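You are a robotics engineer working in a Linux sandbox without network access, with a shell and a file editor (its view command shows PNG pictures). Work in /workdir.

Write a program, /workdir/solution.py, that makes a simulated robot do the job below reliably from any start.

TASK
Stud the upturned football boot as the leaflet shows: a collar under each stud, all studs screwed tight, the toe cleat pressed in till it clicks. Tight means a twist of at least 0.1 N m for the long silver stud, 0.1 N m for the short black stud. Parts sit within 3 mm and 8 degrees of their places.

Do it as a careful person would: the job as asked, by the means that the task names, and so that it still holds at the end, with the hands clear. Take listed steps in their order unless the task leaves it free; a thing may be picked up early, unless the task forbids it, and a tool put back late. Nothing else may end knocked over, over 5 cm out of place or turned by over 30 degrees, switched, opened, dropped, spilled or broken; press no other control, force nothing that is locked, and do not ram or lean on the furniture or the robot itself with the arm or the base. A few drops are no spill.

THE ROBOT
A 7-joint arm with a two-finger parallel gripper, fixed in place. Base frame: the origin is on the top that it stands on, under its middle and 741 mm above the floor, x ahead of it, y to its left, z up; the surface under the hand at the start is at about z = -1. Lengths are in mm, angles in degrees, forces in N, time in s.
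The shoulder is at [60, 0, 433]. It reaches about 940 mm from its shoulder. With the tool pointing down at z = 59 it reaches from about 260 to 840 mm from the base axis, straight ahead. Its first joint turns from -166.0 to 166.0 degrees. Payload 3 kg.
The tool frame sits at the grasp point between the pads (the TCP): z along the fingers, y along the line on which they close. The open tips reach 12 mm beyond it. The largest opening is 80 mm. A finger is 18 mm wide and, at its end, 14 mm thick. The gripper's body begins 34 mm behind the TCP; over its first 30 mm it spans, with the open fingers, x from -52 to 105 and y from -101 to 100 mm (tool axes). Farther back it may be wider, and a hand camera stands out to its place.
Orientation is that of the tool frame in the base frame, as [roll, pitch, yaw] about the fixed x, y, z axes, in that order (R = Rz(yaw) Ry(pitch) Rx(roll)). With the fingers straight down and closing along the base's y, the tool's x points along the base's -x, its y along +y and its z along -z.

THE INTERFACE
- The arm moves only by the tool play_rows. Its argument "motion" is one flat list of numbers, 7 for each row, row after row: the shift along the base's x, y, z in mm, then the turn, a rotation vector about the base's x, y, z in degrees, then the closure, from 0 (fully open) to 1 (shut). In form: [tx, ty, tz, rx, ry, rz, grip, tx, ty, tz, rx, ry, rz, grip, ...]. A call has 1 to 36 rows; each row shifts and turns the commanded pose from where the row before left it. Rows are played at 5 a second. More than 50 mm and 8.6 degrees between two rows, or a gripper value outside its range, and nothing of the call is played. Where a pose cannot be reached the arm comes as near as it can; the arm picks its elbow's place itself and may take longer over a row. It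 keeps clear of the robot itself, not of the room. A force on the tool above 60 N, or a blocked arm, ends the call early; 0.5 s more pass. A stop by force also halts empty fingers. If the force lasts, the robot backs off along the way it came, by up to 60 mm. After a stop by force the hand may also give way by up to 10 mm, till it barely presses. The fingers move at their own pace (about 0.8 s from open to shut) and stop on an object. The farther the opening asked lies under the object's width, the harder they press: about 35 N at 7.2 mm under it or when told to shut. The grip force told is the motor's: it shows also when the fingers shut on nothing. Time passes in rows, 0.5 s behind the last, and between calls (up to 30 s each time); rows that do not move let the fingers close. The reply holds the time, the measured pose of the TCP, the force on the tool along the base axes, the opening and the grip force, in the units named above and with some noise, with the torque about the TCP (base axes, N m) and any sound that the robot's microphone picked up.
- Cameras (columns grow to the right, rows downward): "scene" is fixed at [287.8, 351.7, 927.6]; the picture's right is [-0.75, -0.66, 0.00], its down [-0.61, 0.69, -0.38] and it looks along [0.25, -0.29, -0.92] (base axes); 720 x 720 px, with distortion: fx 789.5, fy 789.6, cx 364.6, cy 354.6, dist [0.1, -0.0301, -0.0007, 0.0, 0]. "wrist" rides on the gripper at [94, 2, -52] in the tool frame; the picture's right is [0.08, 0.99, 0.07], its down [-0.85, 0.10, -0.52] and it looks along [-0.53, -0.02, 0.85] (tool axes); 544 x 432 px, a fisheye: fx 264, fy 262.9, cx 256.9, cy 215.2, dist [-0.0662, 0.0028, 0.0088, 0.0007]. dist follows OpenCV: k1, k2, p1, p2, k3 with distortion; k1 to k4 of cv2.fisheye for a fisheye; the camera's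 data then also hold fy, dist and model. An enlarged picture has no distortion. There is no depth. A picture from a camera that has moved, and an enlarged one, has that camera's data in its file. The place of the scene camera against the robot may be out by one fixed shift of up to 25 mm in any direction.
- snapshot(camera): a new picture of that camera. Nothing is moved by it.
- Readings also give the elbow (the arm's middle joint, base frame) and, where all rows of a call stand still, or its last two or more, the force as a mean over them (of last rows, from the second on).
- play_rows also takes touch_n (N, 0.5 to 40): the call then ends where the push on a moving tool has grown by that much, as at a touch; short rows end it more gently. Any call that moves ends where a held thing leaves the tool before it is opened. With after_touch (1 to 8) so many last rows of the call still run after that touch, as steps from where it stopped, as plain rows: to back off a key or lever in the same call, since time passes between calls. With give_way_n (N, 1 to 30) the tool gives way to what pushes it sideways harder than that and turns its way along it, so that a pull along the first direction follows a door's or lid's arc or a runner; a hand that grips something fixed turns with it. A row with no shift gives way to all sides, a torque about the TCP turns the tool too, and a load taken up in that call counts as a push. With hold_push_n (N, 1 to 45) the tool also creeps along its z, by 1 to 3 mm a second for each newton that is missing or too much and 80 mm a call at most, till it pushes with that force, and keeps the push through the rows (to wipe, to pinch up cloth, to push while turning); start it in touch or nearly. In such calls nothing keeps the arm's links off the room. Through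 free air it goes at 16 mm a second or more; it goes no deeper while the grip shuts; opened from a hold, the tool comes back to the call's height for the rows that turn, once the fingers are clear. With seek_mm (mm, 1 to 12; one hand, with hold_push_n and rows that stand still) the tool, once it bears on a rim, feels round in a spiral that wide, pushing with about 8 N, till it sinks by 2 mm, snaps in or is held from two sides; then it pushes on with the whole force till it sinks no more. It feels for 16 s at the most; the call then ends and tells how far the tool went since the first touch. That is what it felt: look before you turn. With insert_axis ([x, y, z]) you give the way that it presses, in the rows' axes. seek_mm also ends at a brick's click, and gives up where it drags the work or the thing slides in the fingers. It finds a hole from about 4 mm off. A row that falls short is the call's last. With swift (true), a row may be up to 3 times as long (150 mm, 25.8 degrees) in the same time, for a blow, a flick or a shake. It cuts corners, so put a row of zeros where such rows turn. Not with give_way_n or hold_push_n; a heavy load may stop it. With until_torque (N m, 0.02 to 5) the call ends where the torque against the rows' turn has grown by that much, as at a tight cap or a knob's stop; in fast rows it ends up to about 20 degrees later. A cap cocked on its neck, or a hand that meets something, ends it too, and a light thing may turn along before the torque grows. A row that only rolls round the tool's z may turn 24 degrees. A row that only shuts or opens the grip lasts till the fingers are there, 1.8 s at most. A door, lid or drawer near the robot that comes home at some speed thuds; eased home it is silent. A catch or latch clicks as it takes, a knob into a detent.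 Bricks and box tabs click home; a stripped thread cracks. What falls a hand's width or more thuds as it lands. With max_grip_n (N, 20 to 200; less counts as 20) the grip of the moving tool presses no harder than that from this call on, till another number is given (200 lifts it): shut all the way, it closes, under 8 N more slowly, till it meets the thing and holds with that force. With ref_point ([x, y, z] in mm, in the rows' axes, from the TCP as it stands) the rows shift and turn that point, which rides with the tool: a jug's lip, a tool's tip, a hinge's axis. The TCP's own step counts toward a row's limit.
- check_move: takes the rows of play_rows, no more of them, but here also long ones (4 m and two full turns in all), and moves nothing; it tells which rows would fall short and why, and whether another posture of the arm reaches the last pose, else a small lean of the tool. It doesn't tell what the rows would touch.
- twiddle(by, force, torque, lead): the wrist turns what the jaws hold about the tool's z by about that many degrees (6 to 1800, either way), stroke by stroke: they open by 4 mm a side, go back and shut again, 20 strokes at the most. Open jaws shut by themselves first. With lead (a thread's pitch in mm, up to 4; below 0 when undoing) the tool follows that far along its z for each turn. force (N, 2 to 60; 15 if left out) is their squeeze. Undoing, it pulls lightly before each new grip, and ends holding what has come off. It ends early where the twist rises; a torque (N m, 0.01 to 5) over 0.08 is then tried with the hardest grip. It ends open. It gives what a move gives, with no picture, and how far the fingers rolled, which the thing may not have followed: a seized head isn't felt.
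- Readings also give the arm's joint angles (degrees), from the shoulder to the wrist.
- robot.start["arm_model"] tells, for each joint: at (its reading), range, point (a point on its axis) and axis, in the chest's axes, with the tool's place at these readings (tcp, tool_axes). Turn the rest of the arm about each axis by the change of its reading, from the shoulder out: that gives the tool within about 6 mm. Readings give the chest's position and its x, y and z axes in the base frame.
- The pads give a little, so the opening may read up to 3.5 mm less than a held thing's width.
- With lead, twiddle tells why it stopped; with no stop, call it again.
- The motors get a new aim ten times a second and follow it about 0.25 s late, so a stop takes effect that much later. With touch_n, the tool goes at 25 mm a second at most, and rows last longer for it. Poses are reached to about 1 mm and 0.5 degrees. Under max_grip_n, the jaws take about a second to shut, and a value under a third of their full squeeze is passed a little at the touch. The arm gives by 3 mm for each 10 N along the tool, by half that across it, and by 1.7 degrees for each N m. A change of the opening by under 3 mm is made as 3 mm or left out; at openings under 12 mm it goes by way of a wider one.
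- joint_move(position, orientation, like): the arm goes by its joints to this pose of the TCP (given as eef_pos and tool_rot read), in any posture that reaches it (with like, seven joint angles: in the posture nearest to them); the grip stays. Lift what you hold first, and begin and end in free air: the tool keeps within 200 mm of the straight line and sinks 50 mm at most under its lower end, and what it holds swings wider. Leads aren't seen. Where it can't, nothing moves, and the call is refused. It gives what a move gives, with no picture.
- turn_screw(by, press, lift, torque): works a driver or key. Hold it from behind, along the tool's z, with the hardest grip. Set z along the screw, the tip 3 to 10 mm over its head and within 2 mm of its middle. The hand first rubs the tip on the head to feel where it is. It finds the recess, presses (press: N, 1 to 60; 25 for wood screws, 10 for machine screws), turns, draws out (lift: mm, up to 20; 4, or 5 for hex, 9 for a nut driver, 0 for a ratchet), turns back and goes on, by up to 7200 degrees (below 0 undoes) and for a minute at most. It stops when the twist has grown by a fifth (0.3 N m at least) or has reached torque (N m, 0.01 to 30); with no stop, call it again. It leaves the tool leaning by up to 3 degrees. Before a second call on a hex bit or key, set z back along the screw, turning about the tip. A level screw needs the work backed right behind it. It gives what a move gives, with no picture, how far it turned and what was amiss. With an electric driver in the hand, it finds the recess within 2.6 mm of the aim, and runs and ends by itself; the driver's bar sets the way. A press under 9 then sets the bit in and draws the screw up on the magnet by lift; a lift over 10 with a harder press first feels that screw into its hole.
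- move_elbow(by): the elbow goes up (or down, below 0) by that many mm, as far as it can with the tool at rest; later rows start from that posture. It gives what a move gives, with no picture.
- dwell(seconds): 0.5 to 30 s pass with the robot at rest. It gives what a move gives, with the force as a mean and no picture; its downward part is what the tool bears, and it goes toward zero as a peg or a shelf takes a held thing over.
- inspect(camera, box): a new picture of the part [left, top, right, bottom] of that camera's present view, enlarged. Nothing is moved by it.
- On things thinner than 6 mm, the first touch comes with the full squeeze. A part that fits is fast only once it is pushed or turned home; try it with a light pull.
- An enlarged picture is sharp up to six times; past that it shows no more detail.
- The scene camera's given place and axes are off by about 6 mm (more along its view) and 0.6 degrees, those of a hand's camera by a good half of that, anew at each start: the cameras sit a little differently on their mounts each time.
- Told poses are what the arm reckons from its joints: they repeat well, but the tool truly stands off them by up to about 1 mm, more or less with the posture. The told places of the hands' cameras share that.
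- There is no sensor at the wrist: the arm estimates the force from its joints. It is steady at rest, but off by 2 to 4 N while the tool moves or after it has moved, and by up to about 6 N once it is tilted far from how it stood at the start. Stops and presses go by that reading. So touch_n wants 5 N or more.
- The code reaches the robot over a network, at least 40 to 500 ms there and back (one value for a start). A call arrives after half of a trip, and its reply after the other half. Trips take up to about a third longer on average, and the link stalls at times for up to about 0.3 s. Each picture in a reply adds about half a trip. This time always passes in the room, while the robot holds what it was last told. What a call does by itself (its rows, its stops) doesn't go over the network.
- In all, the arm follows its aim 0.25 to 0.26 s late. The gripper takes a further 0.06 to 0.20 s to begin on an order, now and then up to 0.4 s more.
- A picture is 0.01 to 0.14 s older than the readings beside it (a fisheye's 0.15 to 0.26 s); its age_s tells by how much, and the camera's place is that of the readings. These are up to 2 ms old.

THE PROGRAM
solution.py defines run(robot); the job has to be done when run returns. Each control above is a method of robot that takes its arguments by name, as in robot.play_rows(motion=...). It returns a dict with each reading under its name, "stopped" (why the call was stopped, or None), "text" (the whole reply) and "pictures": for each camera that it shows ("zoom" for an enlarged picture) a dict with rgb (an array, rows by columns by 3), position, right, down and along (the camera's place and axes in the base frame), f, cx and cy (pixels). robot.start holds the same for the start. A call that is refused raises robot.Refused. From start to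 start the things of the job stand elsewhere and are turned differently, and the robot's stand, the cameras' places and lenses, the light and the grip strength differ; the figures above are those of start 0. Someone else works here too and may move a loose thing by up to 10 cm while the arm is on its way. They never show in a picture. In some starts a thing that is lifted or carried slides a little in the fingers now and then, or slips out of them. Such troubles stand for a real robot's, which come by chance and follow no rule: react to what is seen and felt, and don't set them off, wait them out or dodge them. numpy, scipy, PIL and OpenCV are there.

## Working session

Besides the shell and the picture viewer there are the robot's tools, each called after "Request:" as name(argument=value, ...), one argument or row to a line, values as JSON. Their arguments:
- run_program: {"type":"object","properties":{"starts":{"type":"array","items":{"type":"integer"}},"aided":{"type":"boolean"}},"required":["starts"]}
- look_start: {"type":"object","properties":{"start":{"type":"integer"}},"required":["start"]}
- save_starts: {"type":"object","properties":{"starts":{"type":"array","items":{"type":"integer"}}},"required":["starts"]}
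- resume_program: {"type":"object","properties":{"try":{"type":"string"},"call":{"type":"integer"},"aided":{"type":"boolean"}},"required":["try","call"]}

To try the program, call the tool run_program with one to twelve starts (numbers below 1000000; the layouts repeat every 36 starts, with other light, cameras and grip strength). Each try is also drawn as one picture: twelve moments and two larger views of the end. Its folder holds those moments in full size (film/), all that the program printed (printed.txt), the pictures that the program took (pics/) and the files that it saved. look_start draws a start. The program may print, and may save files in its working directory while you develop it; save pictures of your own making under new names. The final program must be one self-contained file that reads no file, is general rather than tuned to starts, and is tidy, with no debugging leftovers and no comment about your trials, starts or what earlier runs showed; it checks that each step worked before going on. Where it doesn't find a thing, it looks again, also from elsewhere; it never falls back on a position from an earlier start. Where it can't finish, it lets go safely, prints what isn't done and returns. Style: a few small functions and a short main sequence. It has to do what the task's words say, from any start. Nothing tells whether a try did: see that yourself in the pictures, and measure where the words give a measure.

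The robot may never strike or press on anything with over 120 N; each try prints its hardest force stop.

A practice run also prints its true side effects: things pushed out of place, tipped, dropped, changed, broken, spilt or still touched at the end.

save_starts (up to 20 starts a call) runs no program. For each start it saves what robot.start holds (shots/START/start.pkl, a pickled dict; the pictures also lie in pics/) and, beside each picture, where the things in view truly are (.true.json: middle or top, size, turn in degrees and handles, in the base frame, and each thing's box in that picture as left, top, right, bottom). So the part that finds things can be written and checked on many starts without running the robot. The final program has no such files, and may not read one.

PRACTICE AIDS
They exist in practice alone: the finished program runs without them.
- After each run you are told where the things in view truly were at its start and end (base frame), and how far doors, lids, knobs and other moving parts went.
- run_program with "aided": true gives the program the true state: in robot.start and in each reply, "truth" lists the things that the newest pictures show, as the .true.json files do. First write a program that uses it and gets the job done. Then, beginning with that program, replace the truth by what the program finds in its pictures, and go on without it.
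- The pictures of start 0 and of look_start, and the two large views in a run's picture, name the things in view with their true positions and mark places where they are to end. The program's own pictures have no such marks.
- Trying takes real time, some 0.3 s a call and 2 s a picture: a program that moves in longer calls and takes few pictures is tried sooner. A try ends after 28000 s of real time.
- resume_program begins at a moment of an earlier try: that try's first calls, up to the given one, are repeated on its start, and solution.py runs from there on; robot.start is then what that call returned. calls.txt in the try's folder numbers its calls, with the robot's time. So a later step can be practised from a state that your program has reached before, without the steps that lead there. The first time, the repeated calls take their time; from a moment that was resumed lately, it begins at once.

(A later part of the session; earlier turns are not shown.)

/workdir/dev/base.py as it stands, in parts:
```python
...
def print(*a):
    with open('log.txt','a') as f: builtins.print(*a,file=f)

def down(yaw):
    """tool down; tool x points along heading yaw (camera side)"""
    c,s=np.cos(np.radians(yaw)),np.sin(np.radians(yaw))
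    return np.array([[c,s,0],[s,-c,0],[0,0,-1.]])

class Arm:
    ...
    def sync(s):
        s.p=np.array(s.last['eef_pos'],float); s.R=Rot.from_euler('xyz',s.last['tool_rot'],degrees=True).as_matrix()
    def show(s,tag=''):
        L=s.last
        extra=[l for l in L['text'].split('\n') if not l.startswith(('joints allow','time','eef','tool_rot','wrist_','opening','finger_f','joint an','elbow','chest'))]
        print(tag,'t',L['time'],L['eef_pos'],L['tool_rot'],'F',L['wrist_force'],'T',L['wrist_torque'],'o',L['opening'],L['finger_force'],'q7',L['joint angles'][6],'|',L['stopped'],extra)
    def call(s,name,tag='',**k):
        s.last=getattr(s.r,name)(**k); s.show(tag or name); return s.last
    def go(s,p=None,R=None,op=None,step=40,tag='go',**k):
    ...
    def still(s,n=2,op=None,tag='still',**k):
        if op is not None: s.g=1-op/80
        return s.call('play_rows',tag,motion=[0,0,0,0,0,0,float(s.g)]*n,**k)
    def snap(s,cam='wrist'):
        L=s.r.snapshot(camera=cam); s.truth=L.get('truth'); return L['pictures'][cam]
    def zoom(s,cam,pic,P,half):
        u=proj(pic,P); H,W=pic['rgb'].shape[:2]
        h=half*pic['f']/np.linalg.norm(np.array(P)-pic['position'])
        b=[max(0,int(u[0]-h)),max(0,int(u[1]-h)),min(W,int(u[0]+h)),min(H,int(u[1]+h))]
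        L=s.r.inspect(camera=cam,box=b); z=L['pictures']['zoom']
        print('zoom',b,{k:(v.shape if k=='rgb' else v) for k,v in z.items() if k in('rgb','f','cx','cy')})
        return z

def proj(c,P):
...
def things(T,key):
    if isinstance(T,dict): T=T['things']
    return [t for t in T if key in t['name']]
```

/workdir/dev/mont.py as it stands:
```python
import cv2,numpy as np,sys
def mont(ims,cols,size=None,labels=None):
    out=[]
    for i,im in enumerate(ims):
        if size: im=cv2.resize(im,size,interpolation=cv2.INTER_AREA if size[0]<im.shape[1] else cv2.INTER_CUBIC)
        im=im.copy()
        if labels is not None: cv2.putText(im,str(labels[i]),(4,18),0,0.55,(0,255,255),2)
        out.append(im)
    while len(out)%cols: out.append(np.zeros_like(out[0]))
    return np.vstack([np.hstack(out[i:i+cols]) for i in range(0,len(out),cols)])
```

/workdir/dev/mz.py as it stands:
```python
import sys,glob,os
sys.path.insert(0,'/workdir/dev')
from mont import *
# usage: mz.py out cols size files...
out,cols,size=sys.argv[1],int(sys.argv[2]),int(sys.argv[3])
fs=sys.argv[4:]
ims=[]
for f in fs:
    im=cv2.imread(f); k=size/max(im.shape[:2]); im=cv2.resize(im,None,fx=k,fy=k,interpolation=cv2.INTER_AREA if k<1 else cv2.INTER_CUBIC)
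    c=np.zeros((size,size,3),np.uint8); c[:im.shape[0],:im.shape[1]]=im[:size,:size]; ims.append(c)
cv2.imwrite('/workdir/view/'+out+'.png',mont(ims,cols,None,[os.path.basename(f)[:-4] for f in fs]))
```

View /workdir/view/a.png

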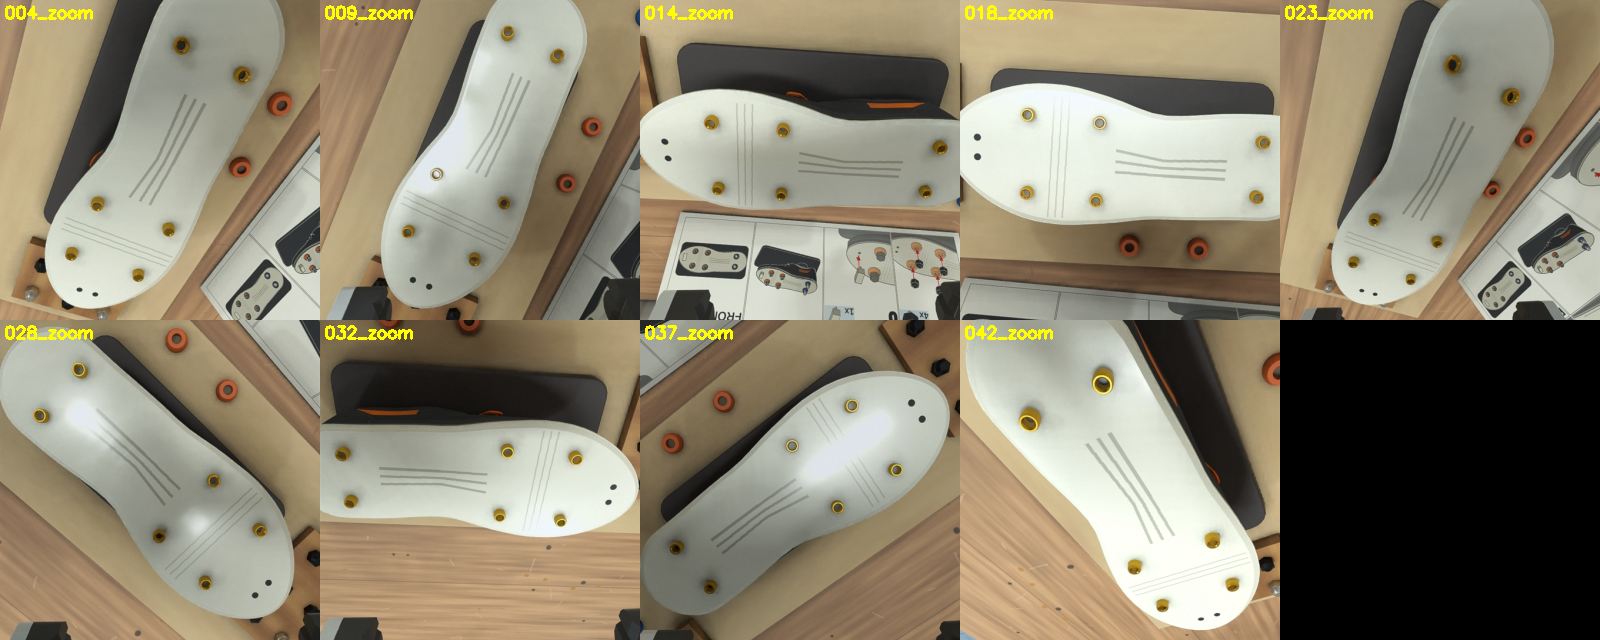

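```bash
cd /workdir; cat > dev/ba0.py <<'E'
import sys; sys.path.insert(0,'dev')
import numpy as np,cv2,pickle
from base import proj,things,Rot
from scipy.optimize import least_squares
np.set_printoptions(precision=2,suppress=True,linewidth=160)
def ray(c,u):
    d=c['right']*(u[0]-c['cx'])/c['f']+c['down']*(u[1]-c['cy'])/c['f']+c['along']; return d
def plane(c,u,z):
    d=ray(c,u); return c['position']+d*(z-c['position'][2])/d[2]
def spot(c,P,brass):
    u=proj(c,P); k=c['f']/((P-c['position'])@c['along']); h=int(k*(13 if brass else 7))
    x,y=int(u[0]),int(u[1]); H,W=c['rgb'].shape[:2]
    if not(h/2<x<W-h/2 and h/2<y<H-h/2): return None
    x0,y0=max(0,x-h),max(0,y-h)
    im=c['rgb'][y0:y+h,x0:x+h].astype(float); bg=np.median(im.reshape(-1,3),0); q=im/bg
    if brass: m=(q[...,2]/(q[...,0]+.02)<0.68)
    else: 
        g=q.mean(2); m=g<(1+g.min())/2
    n,lab,st,ce=cv2.connectedComponentsWithStats(m.astype('u1'))
    ok=[i for i in range(1,n) if st[i,4]>4*k*k]
    if not ok: return None
    i=min(ok,key=lambda i:np.linalg.norm(ce[i]+[x0,y0]-u))
    if brass:
        M=cv2.moments(cv2.convexHull(np.argwhere(lab==i)[:,::-1].astype(np.int32))); return np.array([M['m10']/M['m00']+x0,M['m01']/M['m00']+y0])
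    return ce[i]+[x0,y0]
for run in sys.argv[1:]:
    D,T=pickle.load(open(run+'/views.pkl','rb'))
    b=things(T,'boot')[0]; s=b['size'][0]/270; zt=b['foot_top_z'][1]
    Rb=Rot.from_euler('z',b['yaw'],degrees=True).as_matrix()
    pat=np.array([[-95,-19,-3],[-95,19,-3],[22,-24,-3],[22,24,-3],[70,-24,-3],[70,24,-3],[108,-6,-6.5],[108,6,-6.5]])
    P0=(pat*s)@Rb.T+[*b['centre'][:2],zt]
    x=np.r_[np.zeros(6),P0.ravel()]
    def cor(c,x):
        A=np.c_[c['right'],c['down'],c['along']]; B=A@Rot.from_rotvec(x[3:6],degrees=True).as_matrix()
        return dict(c,position=c['position']+A@x[:3],right=B[:,0],down=B[:,1],along=B[:,2])
    for it in range(3):
        P=x[6:].reshape(-1,3)
        obs=[(v,j,u) for v,d in enumerate(D) for j in range(8) if (u:=spot(cor(d[3],x),P[j],j<6)) is not None]
        def res(x):
            P=x[6:].reshape(-1,3); C=[cor(d[3],x) for d in D]
            return np.concatenate([(proj(C[v],P[j])-u)*((P[j]-C[v]['position'])@C[v]['along'])/C[v]['f'] for v,j,u in obs])
        r=least_squares(res,x,loss='soft_l1',f_scale=0.3); x=r.x
    P=x[6:].reshape(-1,3)
    print(run,s,zt,x[:6],len(obs),'rms',np.sqrt(np.mean(r.fun**2)),np.median(abs(r.fun)))
    print('sd',0.2*np.sqrt(np.diag(np.linalg.inv(r.jac.T@r.jac)))[:9])
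    a=P[2:6].mean(0)-P[:2].mean(0); yaw=np.degrees(np.arctan2(a[1],a[0])); Rb=Rot.from_euler('z',yaw,degrees=True).as_matrix()
    print(yaw); print(np.c_[P,(P-[*b['centre'][:2],zt])@Rb/s])
    e=r.fun.reshape(-1,2)
    for v in range(len(D)):
        k=[i for i,o in enumerate(obs) if o[0]==v]; print(v,len(k),np.median(e[k],0),e[k].std(0))
E
python3 dev/ba0.py runs/006*
```

```text
runs/006_start0 0.937037037037037 121.0 [-0.96  0.54 -3.14 -0.21 -0.14  0.68] 72 rms 0.16956808035832643 0.09220720682239777
sd [0.21 0.23 0.67 0.05 0.05 0.17 0.28 0.28 0.25]
-134.59154289820896
[[551.62 175.41 118.63 -90.72 -19.57  -2.53]
 [578.52 149.12 118.52 -90.89  20.57  -2.64]
 [470.67 102.23 118.33  25.55 -26.26  -2.85]
 [508.31  65.55 118.34  25.22  29.83  -2.84]
 [436.02  70.51 118.24  75.62 -28.83  -2.94]
 [473.64  33.79 118.15  75.33  27.26  -3.04]
 [433.99  25.32 115.94 111.48   3.49  -5.4 ]
 [433.99  25.32 115.94 111.48   3.49  -5.4 ]]
0 8 [0.11 0.05] [0.04 0.06]
1 8 [-0.29  0.12] [0.12 0.07]
2 8 [0.09 0.15] [0.03 0.15]
3 8 [-0.09 -0.22] [0.05 0.07]
4 8 [ 0.02 -0.07] [0.05 0.08]
5 8 [-0.07 -0.11] [0.09 0.09]
6 8 [ 0.02 -0.01] [0.04 0.06]
7 8 [-0.01  0.06] [0.15 0.24]
8 8 [ 0.07 -0.01] [0.05 0.14]
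runs/006_start6 1.0592592592592593 135.0 [-2.32 -0.7  -0.9  -0.06  0.26 -0.36] 72 rms 0.22973333785445454 0.08647362373472606
sd [0.21 0.23 0.58 0.05 0.05 0.14 0.29 0.25 0.23]
4.340530271226048
[[416.11 260.94 131.5  -89.51 -20.72  -3.31]
 [412.7  303.   131.28 -89.72  19.12  -3.51]
 [538.74 263.12 131.53  26.08 -27.43  -3.27]
 [534.   322.06 131.32  25.83  28.4   -3.48]
 [591.63 264.41 131.54  75.96 -29.99  -3.27]
 [586.87 323.35 131.4   75.69  25.83  -3.4 ]
 [627.95 286.51 129.07 111.73 -11.79  -5.6 ]
 [626.76 301.24 129.03 111.65   2.16  -5.63]]
0 8 [-0.05 -0.03] [0.03 0.05]
1 8 [ 0.24 -0.11] [0.46 0.45]
2 8 [-0.2  0.1] [0.05 0.08]
3 8 [-0.    0.13] [0.09 0.05]
4 8 [-0.06 -0.  ] [0.04 0.04]
5 8 [-0.01 -0.18] [0.04 0.05]
6 8 [0.05 0.06] [0.04 0.09]
7 8 [0.28 0.13] [0.08 0.05]
8 8 [-0.09 -0.06] [0.1  0.05]
```

```bash
cd /workdir; cat >> dev/base.py <<'E'

def fine(A,p,n=2):
    p=np.array(p,float); A.go(p)
    for i in range(n):
        e=p-A.last['eef_pos']
        if np.abs(e).max()<0.15: break
        A.go(A.p+e,tag='fine')
def hand(A,half=22,dz=8):
    st=A.r.start; w=st['pictures'].get('wrist') if st.get('pictures') else None
    w=A.snap(); R=Rot.from_euler('xyz',A.last['tool_rot'],degrees=True).as_matrix()
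    z=A.zoom('wrist',w,np.array(A.last['eef_pos'])+R[:,2]*dz,half)
    if A.truth: print([(t['name'],t['centre'],t['yaw'],t.get('tilt'),t.get('foot_top_z')) for t in things(A.truth,'') if np.linalg.norm(np.array(t['centre'])-A.last['eef_pos'])<45 and 'boot' not in t['name']])
E
cat > dev/e3.py <<'E'
def run(robot):
    A=Arm(robot); I=np.array([551.62,175.41,121.4])
    A.go([691,240,200],down(137),op=34); A.go([691,240,40]); fine(A,[691,240,23.3]); hand(A)
    A.still(1,op=0,max_grip_n=20); A.still(2)
    A.go([691,240,170]); hand(A)
    A.go([*I[:2],170],down(137+90)); fine(A,[*I[:2],I[2]+12+3]); hand(A)
    A.go(A.p-[0,0,12],step=2,touch_n=6); A.still(2); hand(A)
    A.still(1,op=28); A.go(A.p+[0,0,20]); hand(A)
    A.go([*A.p[:2],180]); A.go([356,-55,180],down(183)); A.go([356,-55,55]); fine(A,[356,-55,36.5]); hand(A)
    A.still(1,op=0); A.still(2); A.go([356,-55,180]); hand(A)
    A.go([*I[:2],170],down(183)); fine(A,[*I[:2],I[2]+12+7.5+3]); hand(A)
    A.go(A.p-[0,0,12],step=2,touch_n=6); A.still(2); hand(A)
    A.call('twiddle',by=360,lead=1.0,torque=0.13); hand(A)
    A.call('twiddle',by=1800,lead=1.0,torque=0.13); hand(A)
    A.go(A.p+[0,0,25]); hand(A)
E
cat dev/base.py dev/e3.py > solution.py
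```

```text
(no output)
```

Request:
run_program(
  starts=[0],
  aided=true,
)

```text
start 0: the program ran to its end; ended at 150 s after 58 calls; force stops 0; side effects: none; picture: runs/007_start0/film.png
truly, at the start (base frame, mm): blue stud collar middle [757.0, 194.0, 14.0], turned 177.0 degrees; blue stud collar middle [691.0, 240.0, 14.0], turned 78.0 degrees; orange stud collar middle [676.0, 78.0, 3.0], turned 18.0 degrees; orange stud collar middle [710.0, 191.0, 14.0], turned -79.0 degrees; orange stud collar middle [740.0, 348.0, 3.0], turned -144.0 degrees; orange stud collar middle [633.0, 64.0, 14.0], turned -32.0 degrees; long silver stud middle [356.0, -55.0, 28.0], turned -57.0 degrees; long silver stud middle [388.0, -85.0, 28.0], turned -166.0 degrees; short black stud middle [386.0, -24.0, 26.0], turned -116.0 degrees; short black stud middle [417.0, -53.0, 26.0], turned -133.0 degrees; short black stud middle [325.0, -25.0, 26.0], turned 106.0 degrees; short black stud middle [355.0, 6.0, 26.0], turned 47.0 degrees; white toe cleat middle [583.0, 299.0, 24.0], turned 47.0 degrees; football boot stand middle [505.0, 102.0, 66.0], turned -133.0 degrees; studding board middle [505.0, 102.0, 11.0], turned -133.0 degrees; studding leaflet middle [691.0, -96.0, 132.0], turned -133.0 degrees
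truly, at the end (base frame, mm): blue stud collar middle [757.0, 194.0, 14.0], turned 177.0 degrees; blue stud collar middle [550.0, 176.0, 119.0], turned 155.0 degrees; orange stud collar middle [676.0, 78.0, 3.0], turned 18.0 degrees; orange stud collar middle [710.0, 191.0, 14.0], turned -79.0 degrees; orange stud collar middle [740.0, 348.0, 3.0], turned -144.0 degrees; orange stud collar middle [633.0, 64.0, 14.0], turned -32.0 degrees; long silver stud middle [551.0, 176.0, 128.0], turned 2.0 degrees; short black stud middle [355.0, 6.0, 26.0], turned 47.0 degrees; white toe cleat middle [583.0, 299.0, 24.0], turned 46.0 degrees; football boot stand middle [506.0, 102.0, 66.0], turned -134.0 degrees; studding board middle [505.0, 102.0, 11.0], turned -134.0 degrees; studding leaflet middle [691.0, -96.0, 132.0], turned -133.0 degrees; blue work t-shirt middle [926.0, 368.0, 43.0], its own corners (two of the hem, then the upper outer ends) [[852.0, 427.0, 3.0], [947.0, 375.0, 1.0], [779.0, 330.0, 11.0], [917.0, 459.0, 0.0]], the middle of its top edge [984.0, 269.0, 3.0], 12% lying open
```

```bash
cd /workdir; R=$(ls -d runs/* | tail -1); grep -v ^zoom $R/log.txt | cut -c1-420; python3 dev/mz.py a 4 450 $R/pics/*zoom.png
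```

```text
go t 2.9 [691.0, 239.5, 199.2] [-179.7, -0.1, 136.8] F [-0.5, 0.0, 1.0] T [0.04, -0.17, -0.08] o 34.2 0.2 q7 65.9 | None []
go t 4.6 [690.3, 239.6, 39.7] [-179.9, -0.1, 137.0] F [-1.3, -0.3, 0.4] T [0.07, -0.2, 0.05] o 34.2 0.0 q7 65.9 | None []
go t 5.6 [690.6, 239.5, 23.5] [-179.9, -0.1, 137.0] F [0.2, 0.3, 2.2] T [0.05, 0.01, -0.02] o 34.2 0.0 q7 65.8 | None []
fine t 6.7 [691.4, 239.9, 23.4] [-179.9, -0.1, 137.0] F [0.2, -0.8, 1.7] T [0.07, 0.01, 0.04] o 34.2 0.0 q7 65.8 | None []
fine t 7.7 [691.5, 240.1, 23.4] [-179.9, -0.1, 137.0] F [0.5, -0.5, 1.2] T [0.06, 0.01, 0.04] o 34.2 0.1 q7 65.8 | None []
[('blue stud collar', [691.0, 240.0, 14.0], 78.0, 0, [10.0, 18.0])]
still t 10.4 [690.7, 240.4, 23.3] [179.9, 0.0, 137.0] F [0.0, -0.2, 4.2] T [-0.01, 0.03, 0.04] o 18.9 18.9 q7 65.8 | None ['mean force: [0.37, -0.32, 3.35]']
still t 11.6 [690.7, 240.4, 23.3] [179.9, 0.0, 137.0] F [0.2, -0.1, 4.0] T [-0.02, 0.03, 0.04] o 18.9 19.1 q7 65.9 | None ['mean force: [0.06, -0.15, 4.01]']
go t 13.2 [690.1, 239.2, 169.5] [180.0, -0.1, 137.0] F [-1.7, -0.2, -0.3] T [0.22, -0.5, 0.03] o 18.9 18.9 q7 65.2 | None []
[('blue stud collar', [692.0, 238.0, 161.0], 69.0, 1, [157.0, 165.0])]
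go t 17.4 [552.0, 175.1, 170.0] [-179.9, 0.2, -133.3] F [0.8, -0.7, 1.4] T [0.25, -0.11, -0.06] o 18.9 18.0 q7 -13.0 | None []
go t 18.4 [551.8, 175.3, 137.1] [-179.9, 0.2, -132.8] F [-1.0, -0.6, 1.7] T [0.18, -0.08, -0.12] o 18.9 18.4 q7 -10.9 | None []
fine t 19.4 [551.5, 175.4, 136.1] [-179.9, 0.1, -132.9] F [-1.7, 0.2, 1.5] T [0.19, -0.19, -0.14] o 18.9 19.1 q7 -10.9 | None []
fine t 20.4 [551.5, 175.4, 136.2] [-179.9, 0.1, -132.8] F [-1.6, 0.3, 1.4] T [0.17, -0.18, -0.14] o 18.9 18.5 q7 -10.9 | None []
[('blue stud collar', [553.0, 177.0, 127.0], 160.0, 1, [123.0, 131.0])]
go t 22.8 [551.7, 175.2, 133.4] [-179.9, 0.1, -132.9] F [-0.3, 1.1, 1.4] T [-0.11, -0.01, 0.02] o 18.9 18.6 q7 -10.7 | stopped in row 3: the force on the tool changed by as much as was asked; the commanded pose now lies on the row's line, as far along as the tool got ["stopped in row 3: the force on the tool changed by as much as was asked; the commanded pose now lies on the row's line, as far along as the tool got"]
still t 23.9 [551.7, 175.3, 133.4] [-179.9, 0.1, -132.9] F [-0.1, 1.0, 1.1] T [-0.09, -0.01, 0.02] o 18.9 18.6 q7 -10.7 | None ['mean force: [-0.1, 1.01, 1.11]']
[('blue stud collar', [553.0, 177.0, 125.0], 160.0, 1, [120.0, 129.0])]
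still t 26.6 [551.7, 175.3, 133.3] [-179.9, 0.1, -132.9] F [-0.2, 1.0, 1.1] T [-0.1, -0.01, 0.02] o 27.9 0.1 q7 -10.7 | None ['mean force: [-0.14, 1.03, 1.07]']
go t 27.6 [551.1, 175.3, 153.5] [-179.9, 0.1, -132.9] F [-0.7, -0.3, 1.1] T [0.12, -0.2, -0.14] o 27.9 0.1 q7 -12.1 | None []
[('blue stud collar', [552.0, 178.0, 122.0], 157.0, 21, [114.0, 131.0])]
go t 29.5 [551.5, 175.2, 180.2] [-179.9, 0.2, -132.9] F [0.0, -0.1, 0.6] T [0.11, -0.12, -0.18] o 27.9 0.1 q7 -14.2 | None []
go t 31.9 [354.9, -54.7, 179.6] [179.8, 0.1, -177.0] F [-0.9, 0.2, 2.7] T [0.15, -0.16, -0.12] o 27.9 0.0 q7 -16.9 | None []
go t 33.5 [355.3, -55.0, 55.7] [-180.0, -0.1, -176.9] F [-1.1, -0.3, 1.4] T [0.02, -0.29, -0.05] o 27.9 0.1 q7 0.0 | None []
go t 34.5 [355.1, -54.7, 36.0] [-180.0, -0.1, -176.9] F [-1.3, 1.0, 0.5] T [-0.1, -0.17, 0.07] o 27.9 0.1 q7 0.0 | None []
fine t 35.5 [355.8, -55.6, 37.4] [-180.0, -0.1, -176.8] F [-1.0, 0.0, 0.7] T [0.05, -0.24, -0.05] o 27.9 0.0 q7 -0.1 | None []
fine t 36.5 [356.7, -55.1, 36.3] [180.0, -0.1, -176.9] F [-0.7, -0.9, 1.2] T [0.26, -0.23, 0.07] o 27.9 0.0 q7 0.0 | None []
[('long silver stud', [356.0, -55.0, 28.0], -57.0, 0, [17.0, 38.0]), ('long silver stud', [388.0, -85.0, 28.0], -166.0, 0, [17.0, 38.0]), ('short black stud', [386.0, -24.0, 26.0], -116.0, 0, [17.0, 35.0]), ('short black stud', [325.0, -25.0, 26.0], 106.0, 0, [17.0, 35.0])]
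still t 39.6 [356.7, -55.1, 36.3] [180.0, -0.1, -176.9] F [-0.7, -0.8, 1.2] T [0.24, -0.23, 0.07] o 12.9 19.8 q7 0.0 | None ['mean force: [-0.68, -0.9, 1.23]']
still t 40.8 [356.7, -55.1, 36.3] [180.0, -0.1, -176.9] F [-0.6, -0.9, 1.2] T [0.25, -0.21, 0.07] o 12.9 19.8 q7 0.0 | None ['mean force: [-0.71, -0.91, 1.23]']
go t 42.6 [355.3, -55.1, 180.5] [180.0, -0.1, -176.9] F [-1.6, -0.6, 0.1] T [0.06, -0.26, -0.13] o 12.9 20.3 q7 -17.8 | None []
[('long silver stud', [355.0, -55.0, 172.0], -57.0, 0, [161.0, 183.0])]
go t 46.1 [551.3, 176.2, 170.4] [179.9, -0.1, -176.9] F [-1.1, 0.2, 0.8] T [0.03, -0.29, -0.08] o 12.9 20.1 q7 30.7 | None []
go t 47.1 [551.5, 175.1, 145.9] [179.9, -0.1, -176.9] F [-1.3, 0.3, 5.6] T [-0.11, -0.29, 0.11] o 13.2 19.9 q7 32.4 | None []
fine t 48.1 [551.9, 174.6, 145.4] [180.0, -0.1, -176.9] F [-2.7, -1.3, 9.2] T [-0.06, -0.31, 0.02] o 12.9 20.4 q7 32.5 | None []
fine t 49.1 [551.4, 176.3, 140.4] [179.9, -0.1, -176.9] F [-0.4, -0.2, 1.0] T [0.08, -0.25, 0.05] o 13.2 19.8 q7 32.9 | None []
[('blue stud collar', [550.0, 177.0, 119.0], 162.0, 0, [115.0, 123.0]), ('long silver stud', [551.0, 177.0, 133.0], -57.0, 0, [122.0, 144.0])]
go t 51.4 [551.5, 176.3, 138.0] [179.9, -0.1, -176.9] F [-0.5, -1.1, 0.4] T [0.16, -0.26, 0.1] o 12.9 19.8 q7 33.0 | stopped in row 3: the force on the tool changed by as much as was asked; the commanded pose now lies on the row's line, as far along as the tool got ["stopped in row 3: the force on the tool changed by as much as was asked; the commanded pose now lies on the row's line, as far along as the tool got"]
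still t 52.6 [551.5, 176.3, 138.0] [179.9, -0.1, -176.9] F [-0.4, -1.0, 0.6] T [0.15, -0.25, 0.1] o 12.9 20.6 q7 33.0 | None ['mean force: [-0.44, -1.08, 0.6]']
[('blue stud collar', [550.0, 177.0, 119.0], 162.0, 0, [115.0, 123.0]), ('long silver stud', [550.0, 177.0, 130.0], -57.0, 0, [120.0, 141.0])]
twiddle t 81.2 [551.0, 176.5, 136.8] [179.8, 0.0, -177.4] F [-0.4, -0.4, 1.1] T [0.09, -0.18, -0.07] o 21.9 0.1 q7 19.5 | None ['mean force: [-0.46, -0.5, 0.99]', 'fingers rolled: 360.0', 'strokes: 4']
[('blue stud collar', [550.0, 177.0, 119.0], 162.0, 0, [115.0, 123.0]), ('long silver stud', [550.0, 176.0, 130.0], -57.0, 0, [119.0, 141.0])]
twiddle t 146.0 [550.8, 175.9, 135.7] [-180.0, -0.1, 61.5] F [-0.8, 0.3, 1.7] T [-0.11, -0.23, -0.11] o 21.9 0.0 q7 118.2 | None ['mean force: [-0.83, 0.27, 1.74]', 'fingers rolled: 1020.0', 'strokes: 7']
[('blue stud collar', [550.0, 176.0, 119.0], 155.0, 0, [115.0, 123.0]), ('long silver stud', [551.0, 176.0, 128.0], 2.0, 0, [117.0, 138.0])]
go t 148.5 [550.8, 175.7, 160.3] [-179.9, -0.3, 61.5] F [-0.3, 0.1, 1.0] T [0.18, -0.12, 0.01] o 0.0 27.3 q7 116.8 | None []
[('blue stud collar', [550.0, 176.0, 119.0], 155.0, 0, [115.0, 123.0]), ('long silver stud', [551.0, 176.0, 128.0], 2.0, 0, [117.0, 138.0])]
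```

View /workdir/view/a.png

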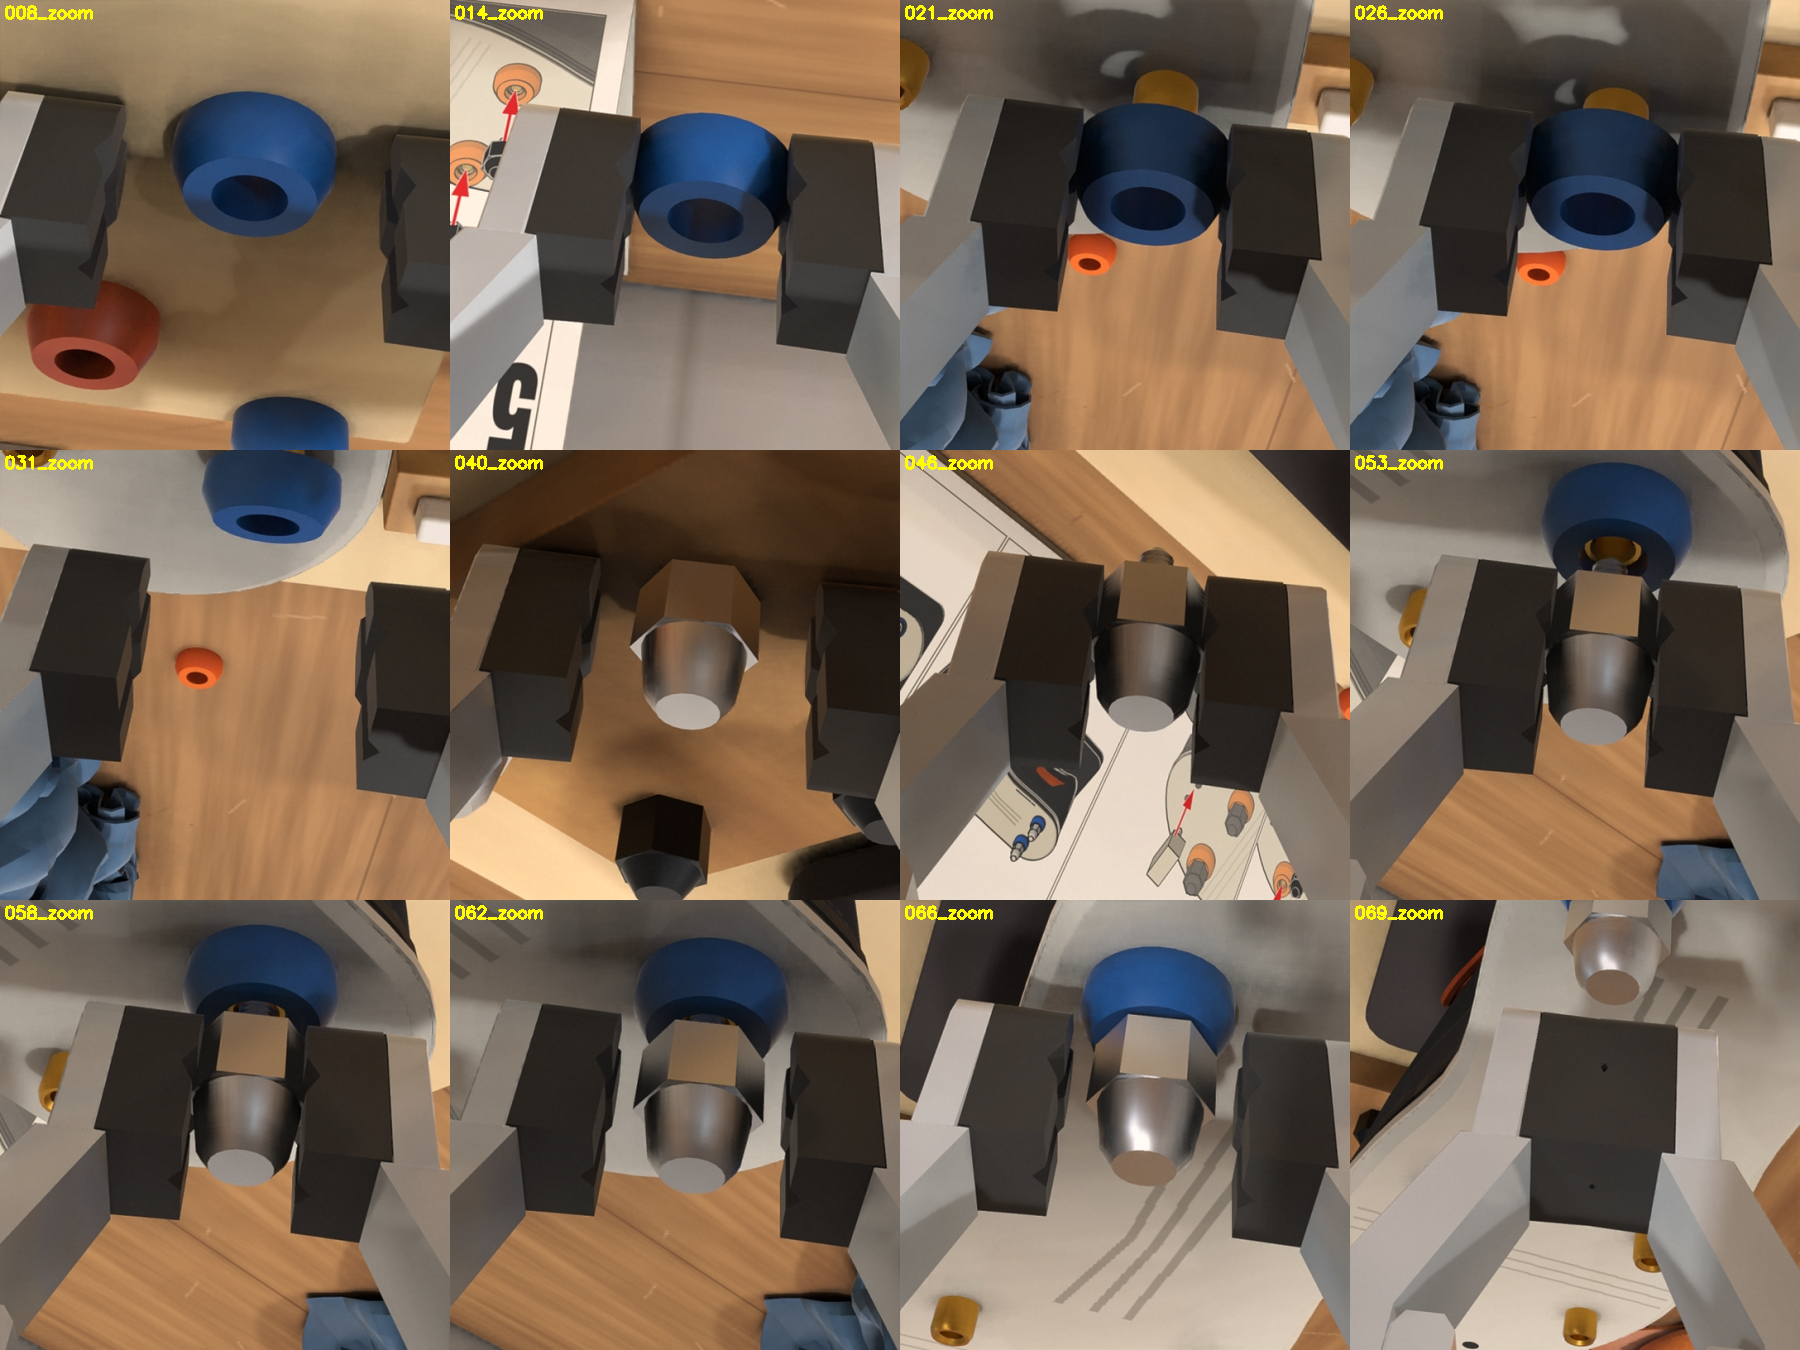

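```bash
cd /workdir; tail -8 runs/007_start0/calls.txt | cut -c1-200; python3 - <<'E'
s=open('dev/base.py').read()
s=s.replace("'|',L['stopped'],extra)","'|',bool(L['stopped']),extra)")
open('dev/base.py','w').write(s)
E
cat > dev/e4.py <<'E'
def run(robot):
    A=Arm(robot)
    L=A.call('twiddle',by=720,lead=0.8,torque=0.13); print({k:v for k,v in L.items() if k not in('text','pictures','truth')}); hand(A)
    L=A.call('twiddle',by=120,lead=0.8,torque=0.13); hand(A)
    L=A.call('twiddle',by=120,lead=0.8,torque=0.2); hand(A)
    A.sync(); A.g=1-22/80
    A.go(A.p+[0,0,40])
    L=A.call('joint_move',position=[583,299,180],orientation=[180,0,-133.5],like=[25,20,0,110,0,50,-20]); A.sync()
    R=down(-133.5-90)
    A.go([583.5,299,180],R,op=36); A.go([583.5,299,60]); A.go([583.5,299,37],step=5); hand(A)
    A.still(1,op=0,max_grip_n=40); A.go([583.5,299,180]); hand(A)
    H=np.array([505,102,0])+Rot.from_euler('z',-134.6,degrees=True).apply(np.array([111.5,-3.5,0])*.937)+[-.8,.6,0]
    A.go([*H[:2],180]); A.go([*H[:2],142]); hand(A); 
    A.go([*H[:2],128],step=2,touch_n=6); hand(A)
    A.still(4,hold_push_n=20,seek_mm=3); hand(A)
    A.still(10,hold_push_n=45); hand(A)
    A.sync(); A.still(1,op=36); A.go(A.p+[0,0,15]); hand(A,30,20)
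E
cat dev/base.py dev/e4.py > solution.py
```

```text
51 81.5 s snapshot
52 82.0 s inspect
53 146.0 s twiddle
54 146.3 s snapshot
55 146.8 s inspect
56 148.5 s play_rows
57 148.8 s snapshot
58 149.2 s inspect
```

Request:
resume_program(
  try="runs/007_start0",
  call=53,
  aided=true,
)

```text
start 0: the program ran to its end; ended at 241 s after 37 calls; force stops 1, the hardest at 60 N; side effects: none; picture: runs/008_start0/film.png
truly, at the start (base frame, mm): blue stud collar middle [757.0, 194.0, 14.0], turned 177.0 degrees; blue stud collar middle [691.0, 240.0, 14.0], turned 78.0 degrees; orange stud collar middle [676.0, 78.0, 3.0], turned 18.0 degrees; orange stud collar middle [710.0, 191.0, 14.0], turned -79.0 degrees; orange stud collar middle [740.0, 348.0, 3.0], turned -144.0 degrees; orange stud collar middle [633.0, 64.0, 14.0], turned -32.0 degrees; long silver stud middle [356.0, -55.0, 28.0], turned -57.0 degrees; long silver stud middle [388.0, -85.0, 28.0], turned -166.0 degrees; short black stud middle [386.0, -24.0, 26.0], turned -116.0 degrees; short black stud middle [417.0, -53.0, 26.0], turned -133.0 degrees; short black stud middle [325.0, -25.0, 26.0], turned 106.0 degrees; short black stud middle [355.0, 6.0, 26.0], turned 47.0 degrees; white toe cleat middle [583.0, 299.0, 24.0], turned 47.0 degrees; football boot stand middle [505.0, 102.0, 66.0], turned -133.0 degrees; studding board middle [505.0, 102.0, 11.0], turned -133.0 degrees; studding leaflet middle [691.0, -96.0, 132.0], turned -133.0 degrees
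truly, at the end (base frame, mm): blue stud collar middle [757.0, 194.0, 14.0], turned 177.0 degrees; blue stud collar middle [550.0, 176.0, 119.0], turned 154.0 degrees; orange stud collar middle [676.0, 78.0, 3.0], turned 18.0 degrees; orange stud collar middle [710.0, 191.0, 14.0], turned -79.0 degrees; orange stud collar middle [740.0, 348.0, 3.0], turned -144.0 degrees; orange stud collar middle [633.0, 64.0, 14.0], turned -32.0 degrees; long silver stud middle [551.0, 176.0, 127.0], turned 3.0 degrees; long silver stud middle [388.0, -85.0, 28.0], turned -166.0 degrees; short black stud middle [386.0, -24.0, 26.0], turned -116.0 degrees; short black stud middle [417.0, -53.0, 26.0], turned -134.0 degrees; short black stud middle [325.0, -25.0, 26.0], turned 106.0 degrees; short black stud middle [355.0, 6.0, 26.0], turned 47.0 degrees; white toe cleat middle [429.0, 30.0, 116.0], turned 47.0 degrees; football boot stand middle [505.0, 102.0, 66.0], turned -134.0 degrees; studding board middle [505.0, 102.0, 11.0], turned -134.0 degrees; studding leaflet middle [691.0, -96.0, 132.0], turned -133.0 degrees
```

```bash
cd /workdir; R=$(ls -d runs/* | tail -1); grep -v ^zoom $R/log.txt | cut -c1-520; python3 dev/mz.py a 4 400 $(ls $R/pics/*zoom.png | tail -10)
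```

```text
twiddle t 182.3 [551.3, 175.6, 135.7] [-179.9, -0.3, 130.4] F [-0.4, -0.7, 0.9] T [0.27, -0.19, -0.11] o 21.9 0.0 q7 60.4 | True ['mean force: [-0.44, -0.65, 0.87]', 'fingers rolled: 313.0', 'strokes: 4', 'stopped: the twist at the wrist rose to the torque asked for']
{'stopped': 'the twist at the wrist rose to the torque asked for', 'time': 182.3, 'eef_pos': [551.3, 175.6, 135.7], 'tool_rot': [-179.9, -0.3, 130.4], 'wrist_force': [-0.4, -0.7, 0.9], 'mean force': [-0.44, -0.65, 0.87], 'wrist_torque': [0.27, -0.19, -0.11], 'opening': 21.9, 'finger_force': 0.0, 'joint angles': [29.8, 28.5, -8.7, 131.0, 12.2, 21.5, 60.4], 'elbow': [258.9, 100.0, 672.0], 'chest position': [-0.1, -0.0, 433.1], 'chest axes': [[1.0, 0.0, 0.0], [0.0, 1.0, 0.0], [0.0, 0.0, 1.0]], 'fingers rolled': 313.0,
[('blue stud collar', [551.0, 176.0, 119.0], 154.0, 0, [115.0, 123.0]), ('long silver stud', [551.0, 176.0, 127.0], 10.0, 0, [116.0, 138.0])]
twiddle t 194.7 [551.2, 175.7, 135.5] [180.0, -0.4, 126.0] F [-0.3, -1.5, 1.0] T [0.18, -0.12, -0.03] o 21.9 0.1 q7 63.9 | True ['mean force: [-0.25, -1.64, 1.01]', 'fingers rolled: 2.0', 'strokes: 2', 'stopped: the twist at the wrist rose to the torque asked for']
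[('blue stud collar', [551.0, 176.0, 119.0], 154.0, 0, [115.0, 123.0]), ('long silver stud', [551.0, 176.0, 127.0], 6.0, 0, [116.0, 138.0])]
twiddle t 207.4 [551.8, 175.4, 135.7] [180.0, -0.4, 120.8] F [-0.3, -1.8, 0.5] T [0.24, -0.14, 0.11] o 21.9 0.0 q7 68.1 | True ['mean force: [-0.37, -1.7, 0.52]', 'fingers rolled: 2.0', 'strokes: 2', 'stopped: the twist at the wrist rose to the torque asked for']
[('blue stud collar', [551.0, 176.0, 119.0], 154.0, 0, [115.0, 123.0]), ('long silver stud', [551.0, 176.0, 127.0], 3.0, 0, [116.0, 138.0])]
go t 209.4 [550.7, 175.4, 175.7] [180.0, -0.5, 120.8] F [-1.4, -0.4, 0.4] T [0.05, -0.38, -0.17] o 21.9 0.1 q7 70.0 | False []
joint_move t 212.2 [582.7, 299.2, 179.6] [-180.0, -0.1, -133.4] F [-0.1, 0.2, 0.1] T [-0.17, -0.09, 0.0] o 21.9 0.0 q7 -8.6 | False []
go t 215.4 [583.7, 299.4, 180.4] [179.9, 0.2, 136.3] F [-0.1, 0.3, 0.5] T [0.18, -0.1, 0.01] o 36.0 0.0 q7 71.0 | False []
go t 216.8 [584.7, 298.9, 59.9] [179.9, 0.2, 136.5] F [-0.2, -1.5, 1.0] T [0.17, -0.08, 0.0] o 36.0 0.1 q7 69.8 | False []
go t 218.6 [584.3, 299.2, 36.8] [179.9, 0.2, 136.5] F [-1.8, -0.5, 0.5] T [0.06, -0.2, 0.06] o 36.0 0.0 q7 69.7 | False []
[('white toe cleat', [583.0, 299.0, 24.0], 46.0, 0, [15.0, 34.0])]
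still t 220.9 [584.3, 299.2, 37.0] [179.9, 0.2, 136.5] F [-1.7, -0.5, 0.6] T [0.06, -0.2, 0.07] o 10.2 35.0 q7 69.7 | False ['mean force: [-1.77, -0.44, 0.6]']
go t 222.5 [583.8, 298.5, 180.3] [-180.0, 0.1, 136.5] F [0.4, -0.8, -0.1] T [0.12, 0.07, 0.0] o 10.2 34.9 q7 71.2 | False []
[('white toe cleat', [583.0, 299.0, 168.0], 47.0, 0, [158.0, 177.0])]
go t 226.0 [428.4, 30.1, 180.4] [-180.0, 0.2, 136.5] F [0.7, -1.1, -0.4] T [0.21, -0.06, 0.11] o 10.2 34.9 q7 45.9 | False []
go t 227.0 [429.0, 30.4, 142.5] [179.9, 0.3, 136.5] F [-1.2, -0.1, 1.6] T [0.11, -0.14, 0.02] o 10.2 35.5 q7 40.8 | False []
[('white toe cleat', [428.0, 31.0, 130.0], 47.0, 0, [121.0, 140.0])]
go t 229.8 [429.2, 30.0, 136.8] [179.9, 0.2, 136.5] F [0.3, -0.6, 1.7] T [0.03, -0.09, -0.02] o 10.2 35.1 q7 40.3 | True ["stopped in row 5: the force on the tool changed by as much as was asked; the commanded pose now lies on the row's line, as far along as the tool got"]
[('white toe cleat', [428.0, 31.0, 125.0], 47.0, 0, [115.0, 134.0])]
still t 234.2 [430.1, 29.4, 128.5] [179.9, 0.2, 136.4] F [-1.4, 0.7, 2.0] T [0.04, -0.17, -0.06] o 10.2 34.5 q7 39.6 | True ['mean force: [-0.71, -0.52, 9.65]', 'the tool went since the first touch: [0.7, -0.5, -8.3]', 'heard: snap', 'stopped in row 4: it sank and bears again, or is held from two sides; the commanded pose is now the measured one']
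[('white toe cleat', [429.0, 30.0, 116.0], 47.0, 0, [107.0, 126.0])]
still t 236.5 [430.2, 29.3, 128.0] [179.9, 0.2, 136.4] F [-1.0, 0.5, 2.0] T [-0.03, -0.12, -0.11] o 10.2 35.3 q7 39.5 | True ['mean force: [-7.5, 0.03, 21.75]', 'stops so far: 1, the hardest at 60 N', 'stopped in row 4: the force on the tool passed its limit at 60 N (the readings are from after the stop); the commanded pose is now the measured one']
[('white toe cleat', [429.0, 30.0, 116.0], 47.0, 0, [107.0, 126.0])]
still t 238.9 [430.2, 29.3, 128.0] [179.9, 0.2, 136.4] F [0.3, 0.3, 0.8] T [-0.06, -0.04, -0.13] o 36.3 0.1 q7 39.5 | False ['mean force: [0.21, 0.43, 0.76]', 'stops so far: 1, the hardest at 60 N']
go t 239.9 [430.1, 29.5, 142.9] [179.8, 0.3, 136.4] F [0.2, -1.7, 1.4] T [0.16, -0.03, -0.13] o 36.3 0.0 q7 40.5 | False ['stops so far: 1, the hardest at 60 N']
[('white toe cleat', [429.0, 30.0, 116.0], 47.0, 0, [107.0, 126.0])]
```

View /workdir/view/a.png

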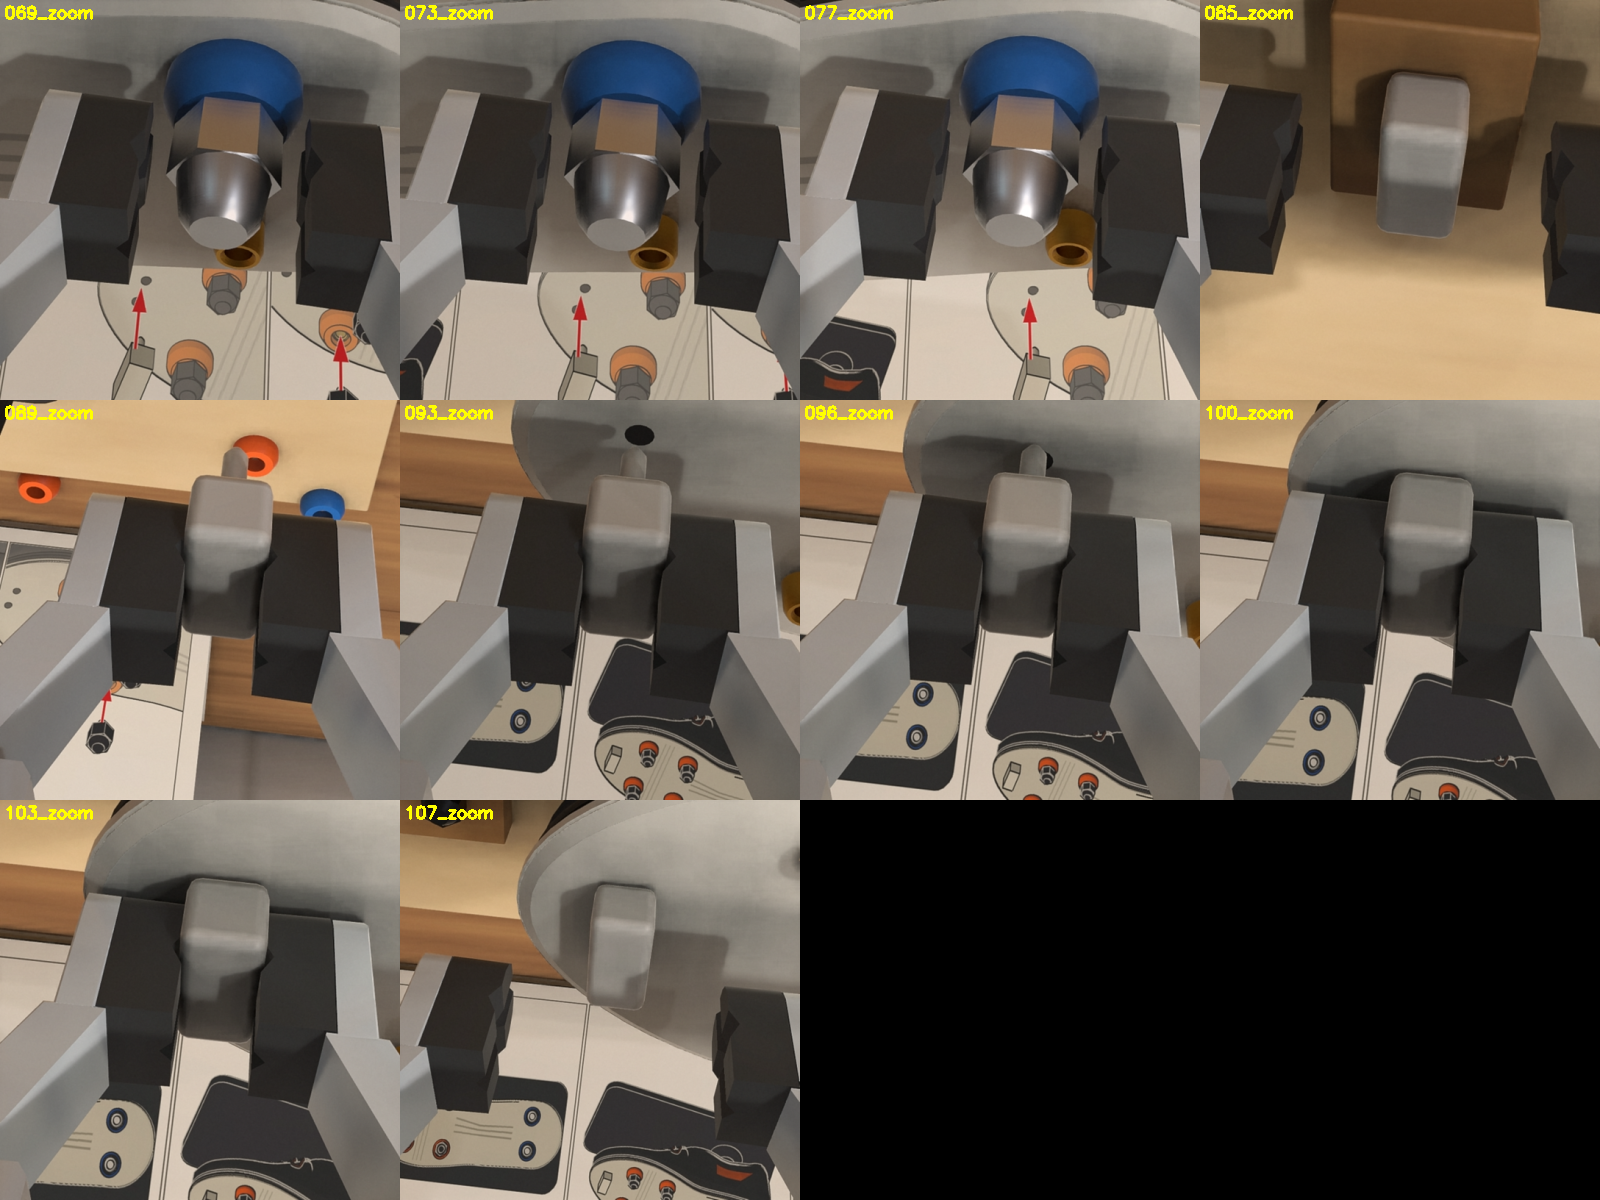

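```bash
cd /workdir; cat > dev/e5.py <<'E'
def run(robot):
    A=Arm(robot)
    def tr():
        T=robot.snapshot(camera='wrist')['truth']
        print([(t['name'],t['centre'],t['yaw']) for t in things(T,'') if np.linalg.norm(np.array(t['centre'])-A.last['eef_pos'])<45 and 'boot' not in t['name']])
    A.call('twiddle',by=720,lead=0.8); tr()
    for tq in (0.1,0.15,0.2,0.25,0.3,0.4,0.5,0.65,0.8,1.0):
        A.call('twiddle',str(tq),by=120,lead=0.8,torque=tq); tr()
        if 'crack' in A.last['text']: break
E
cat dev/base.py dev/e5.py > solution.py
```

```text
(no output)
```

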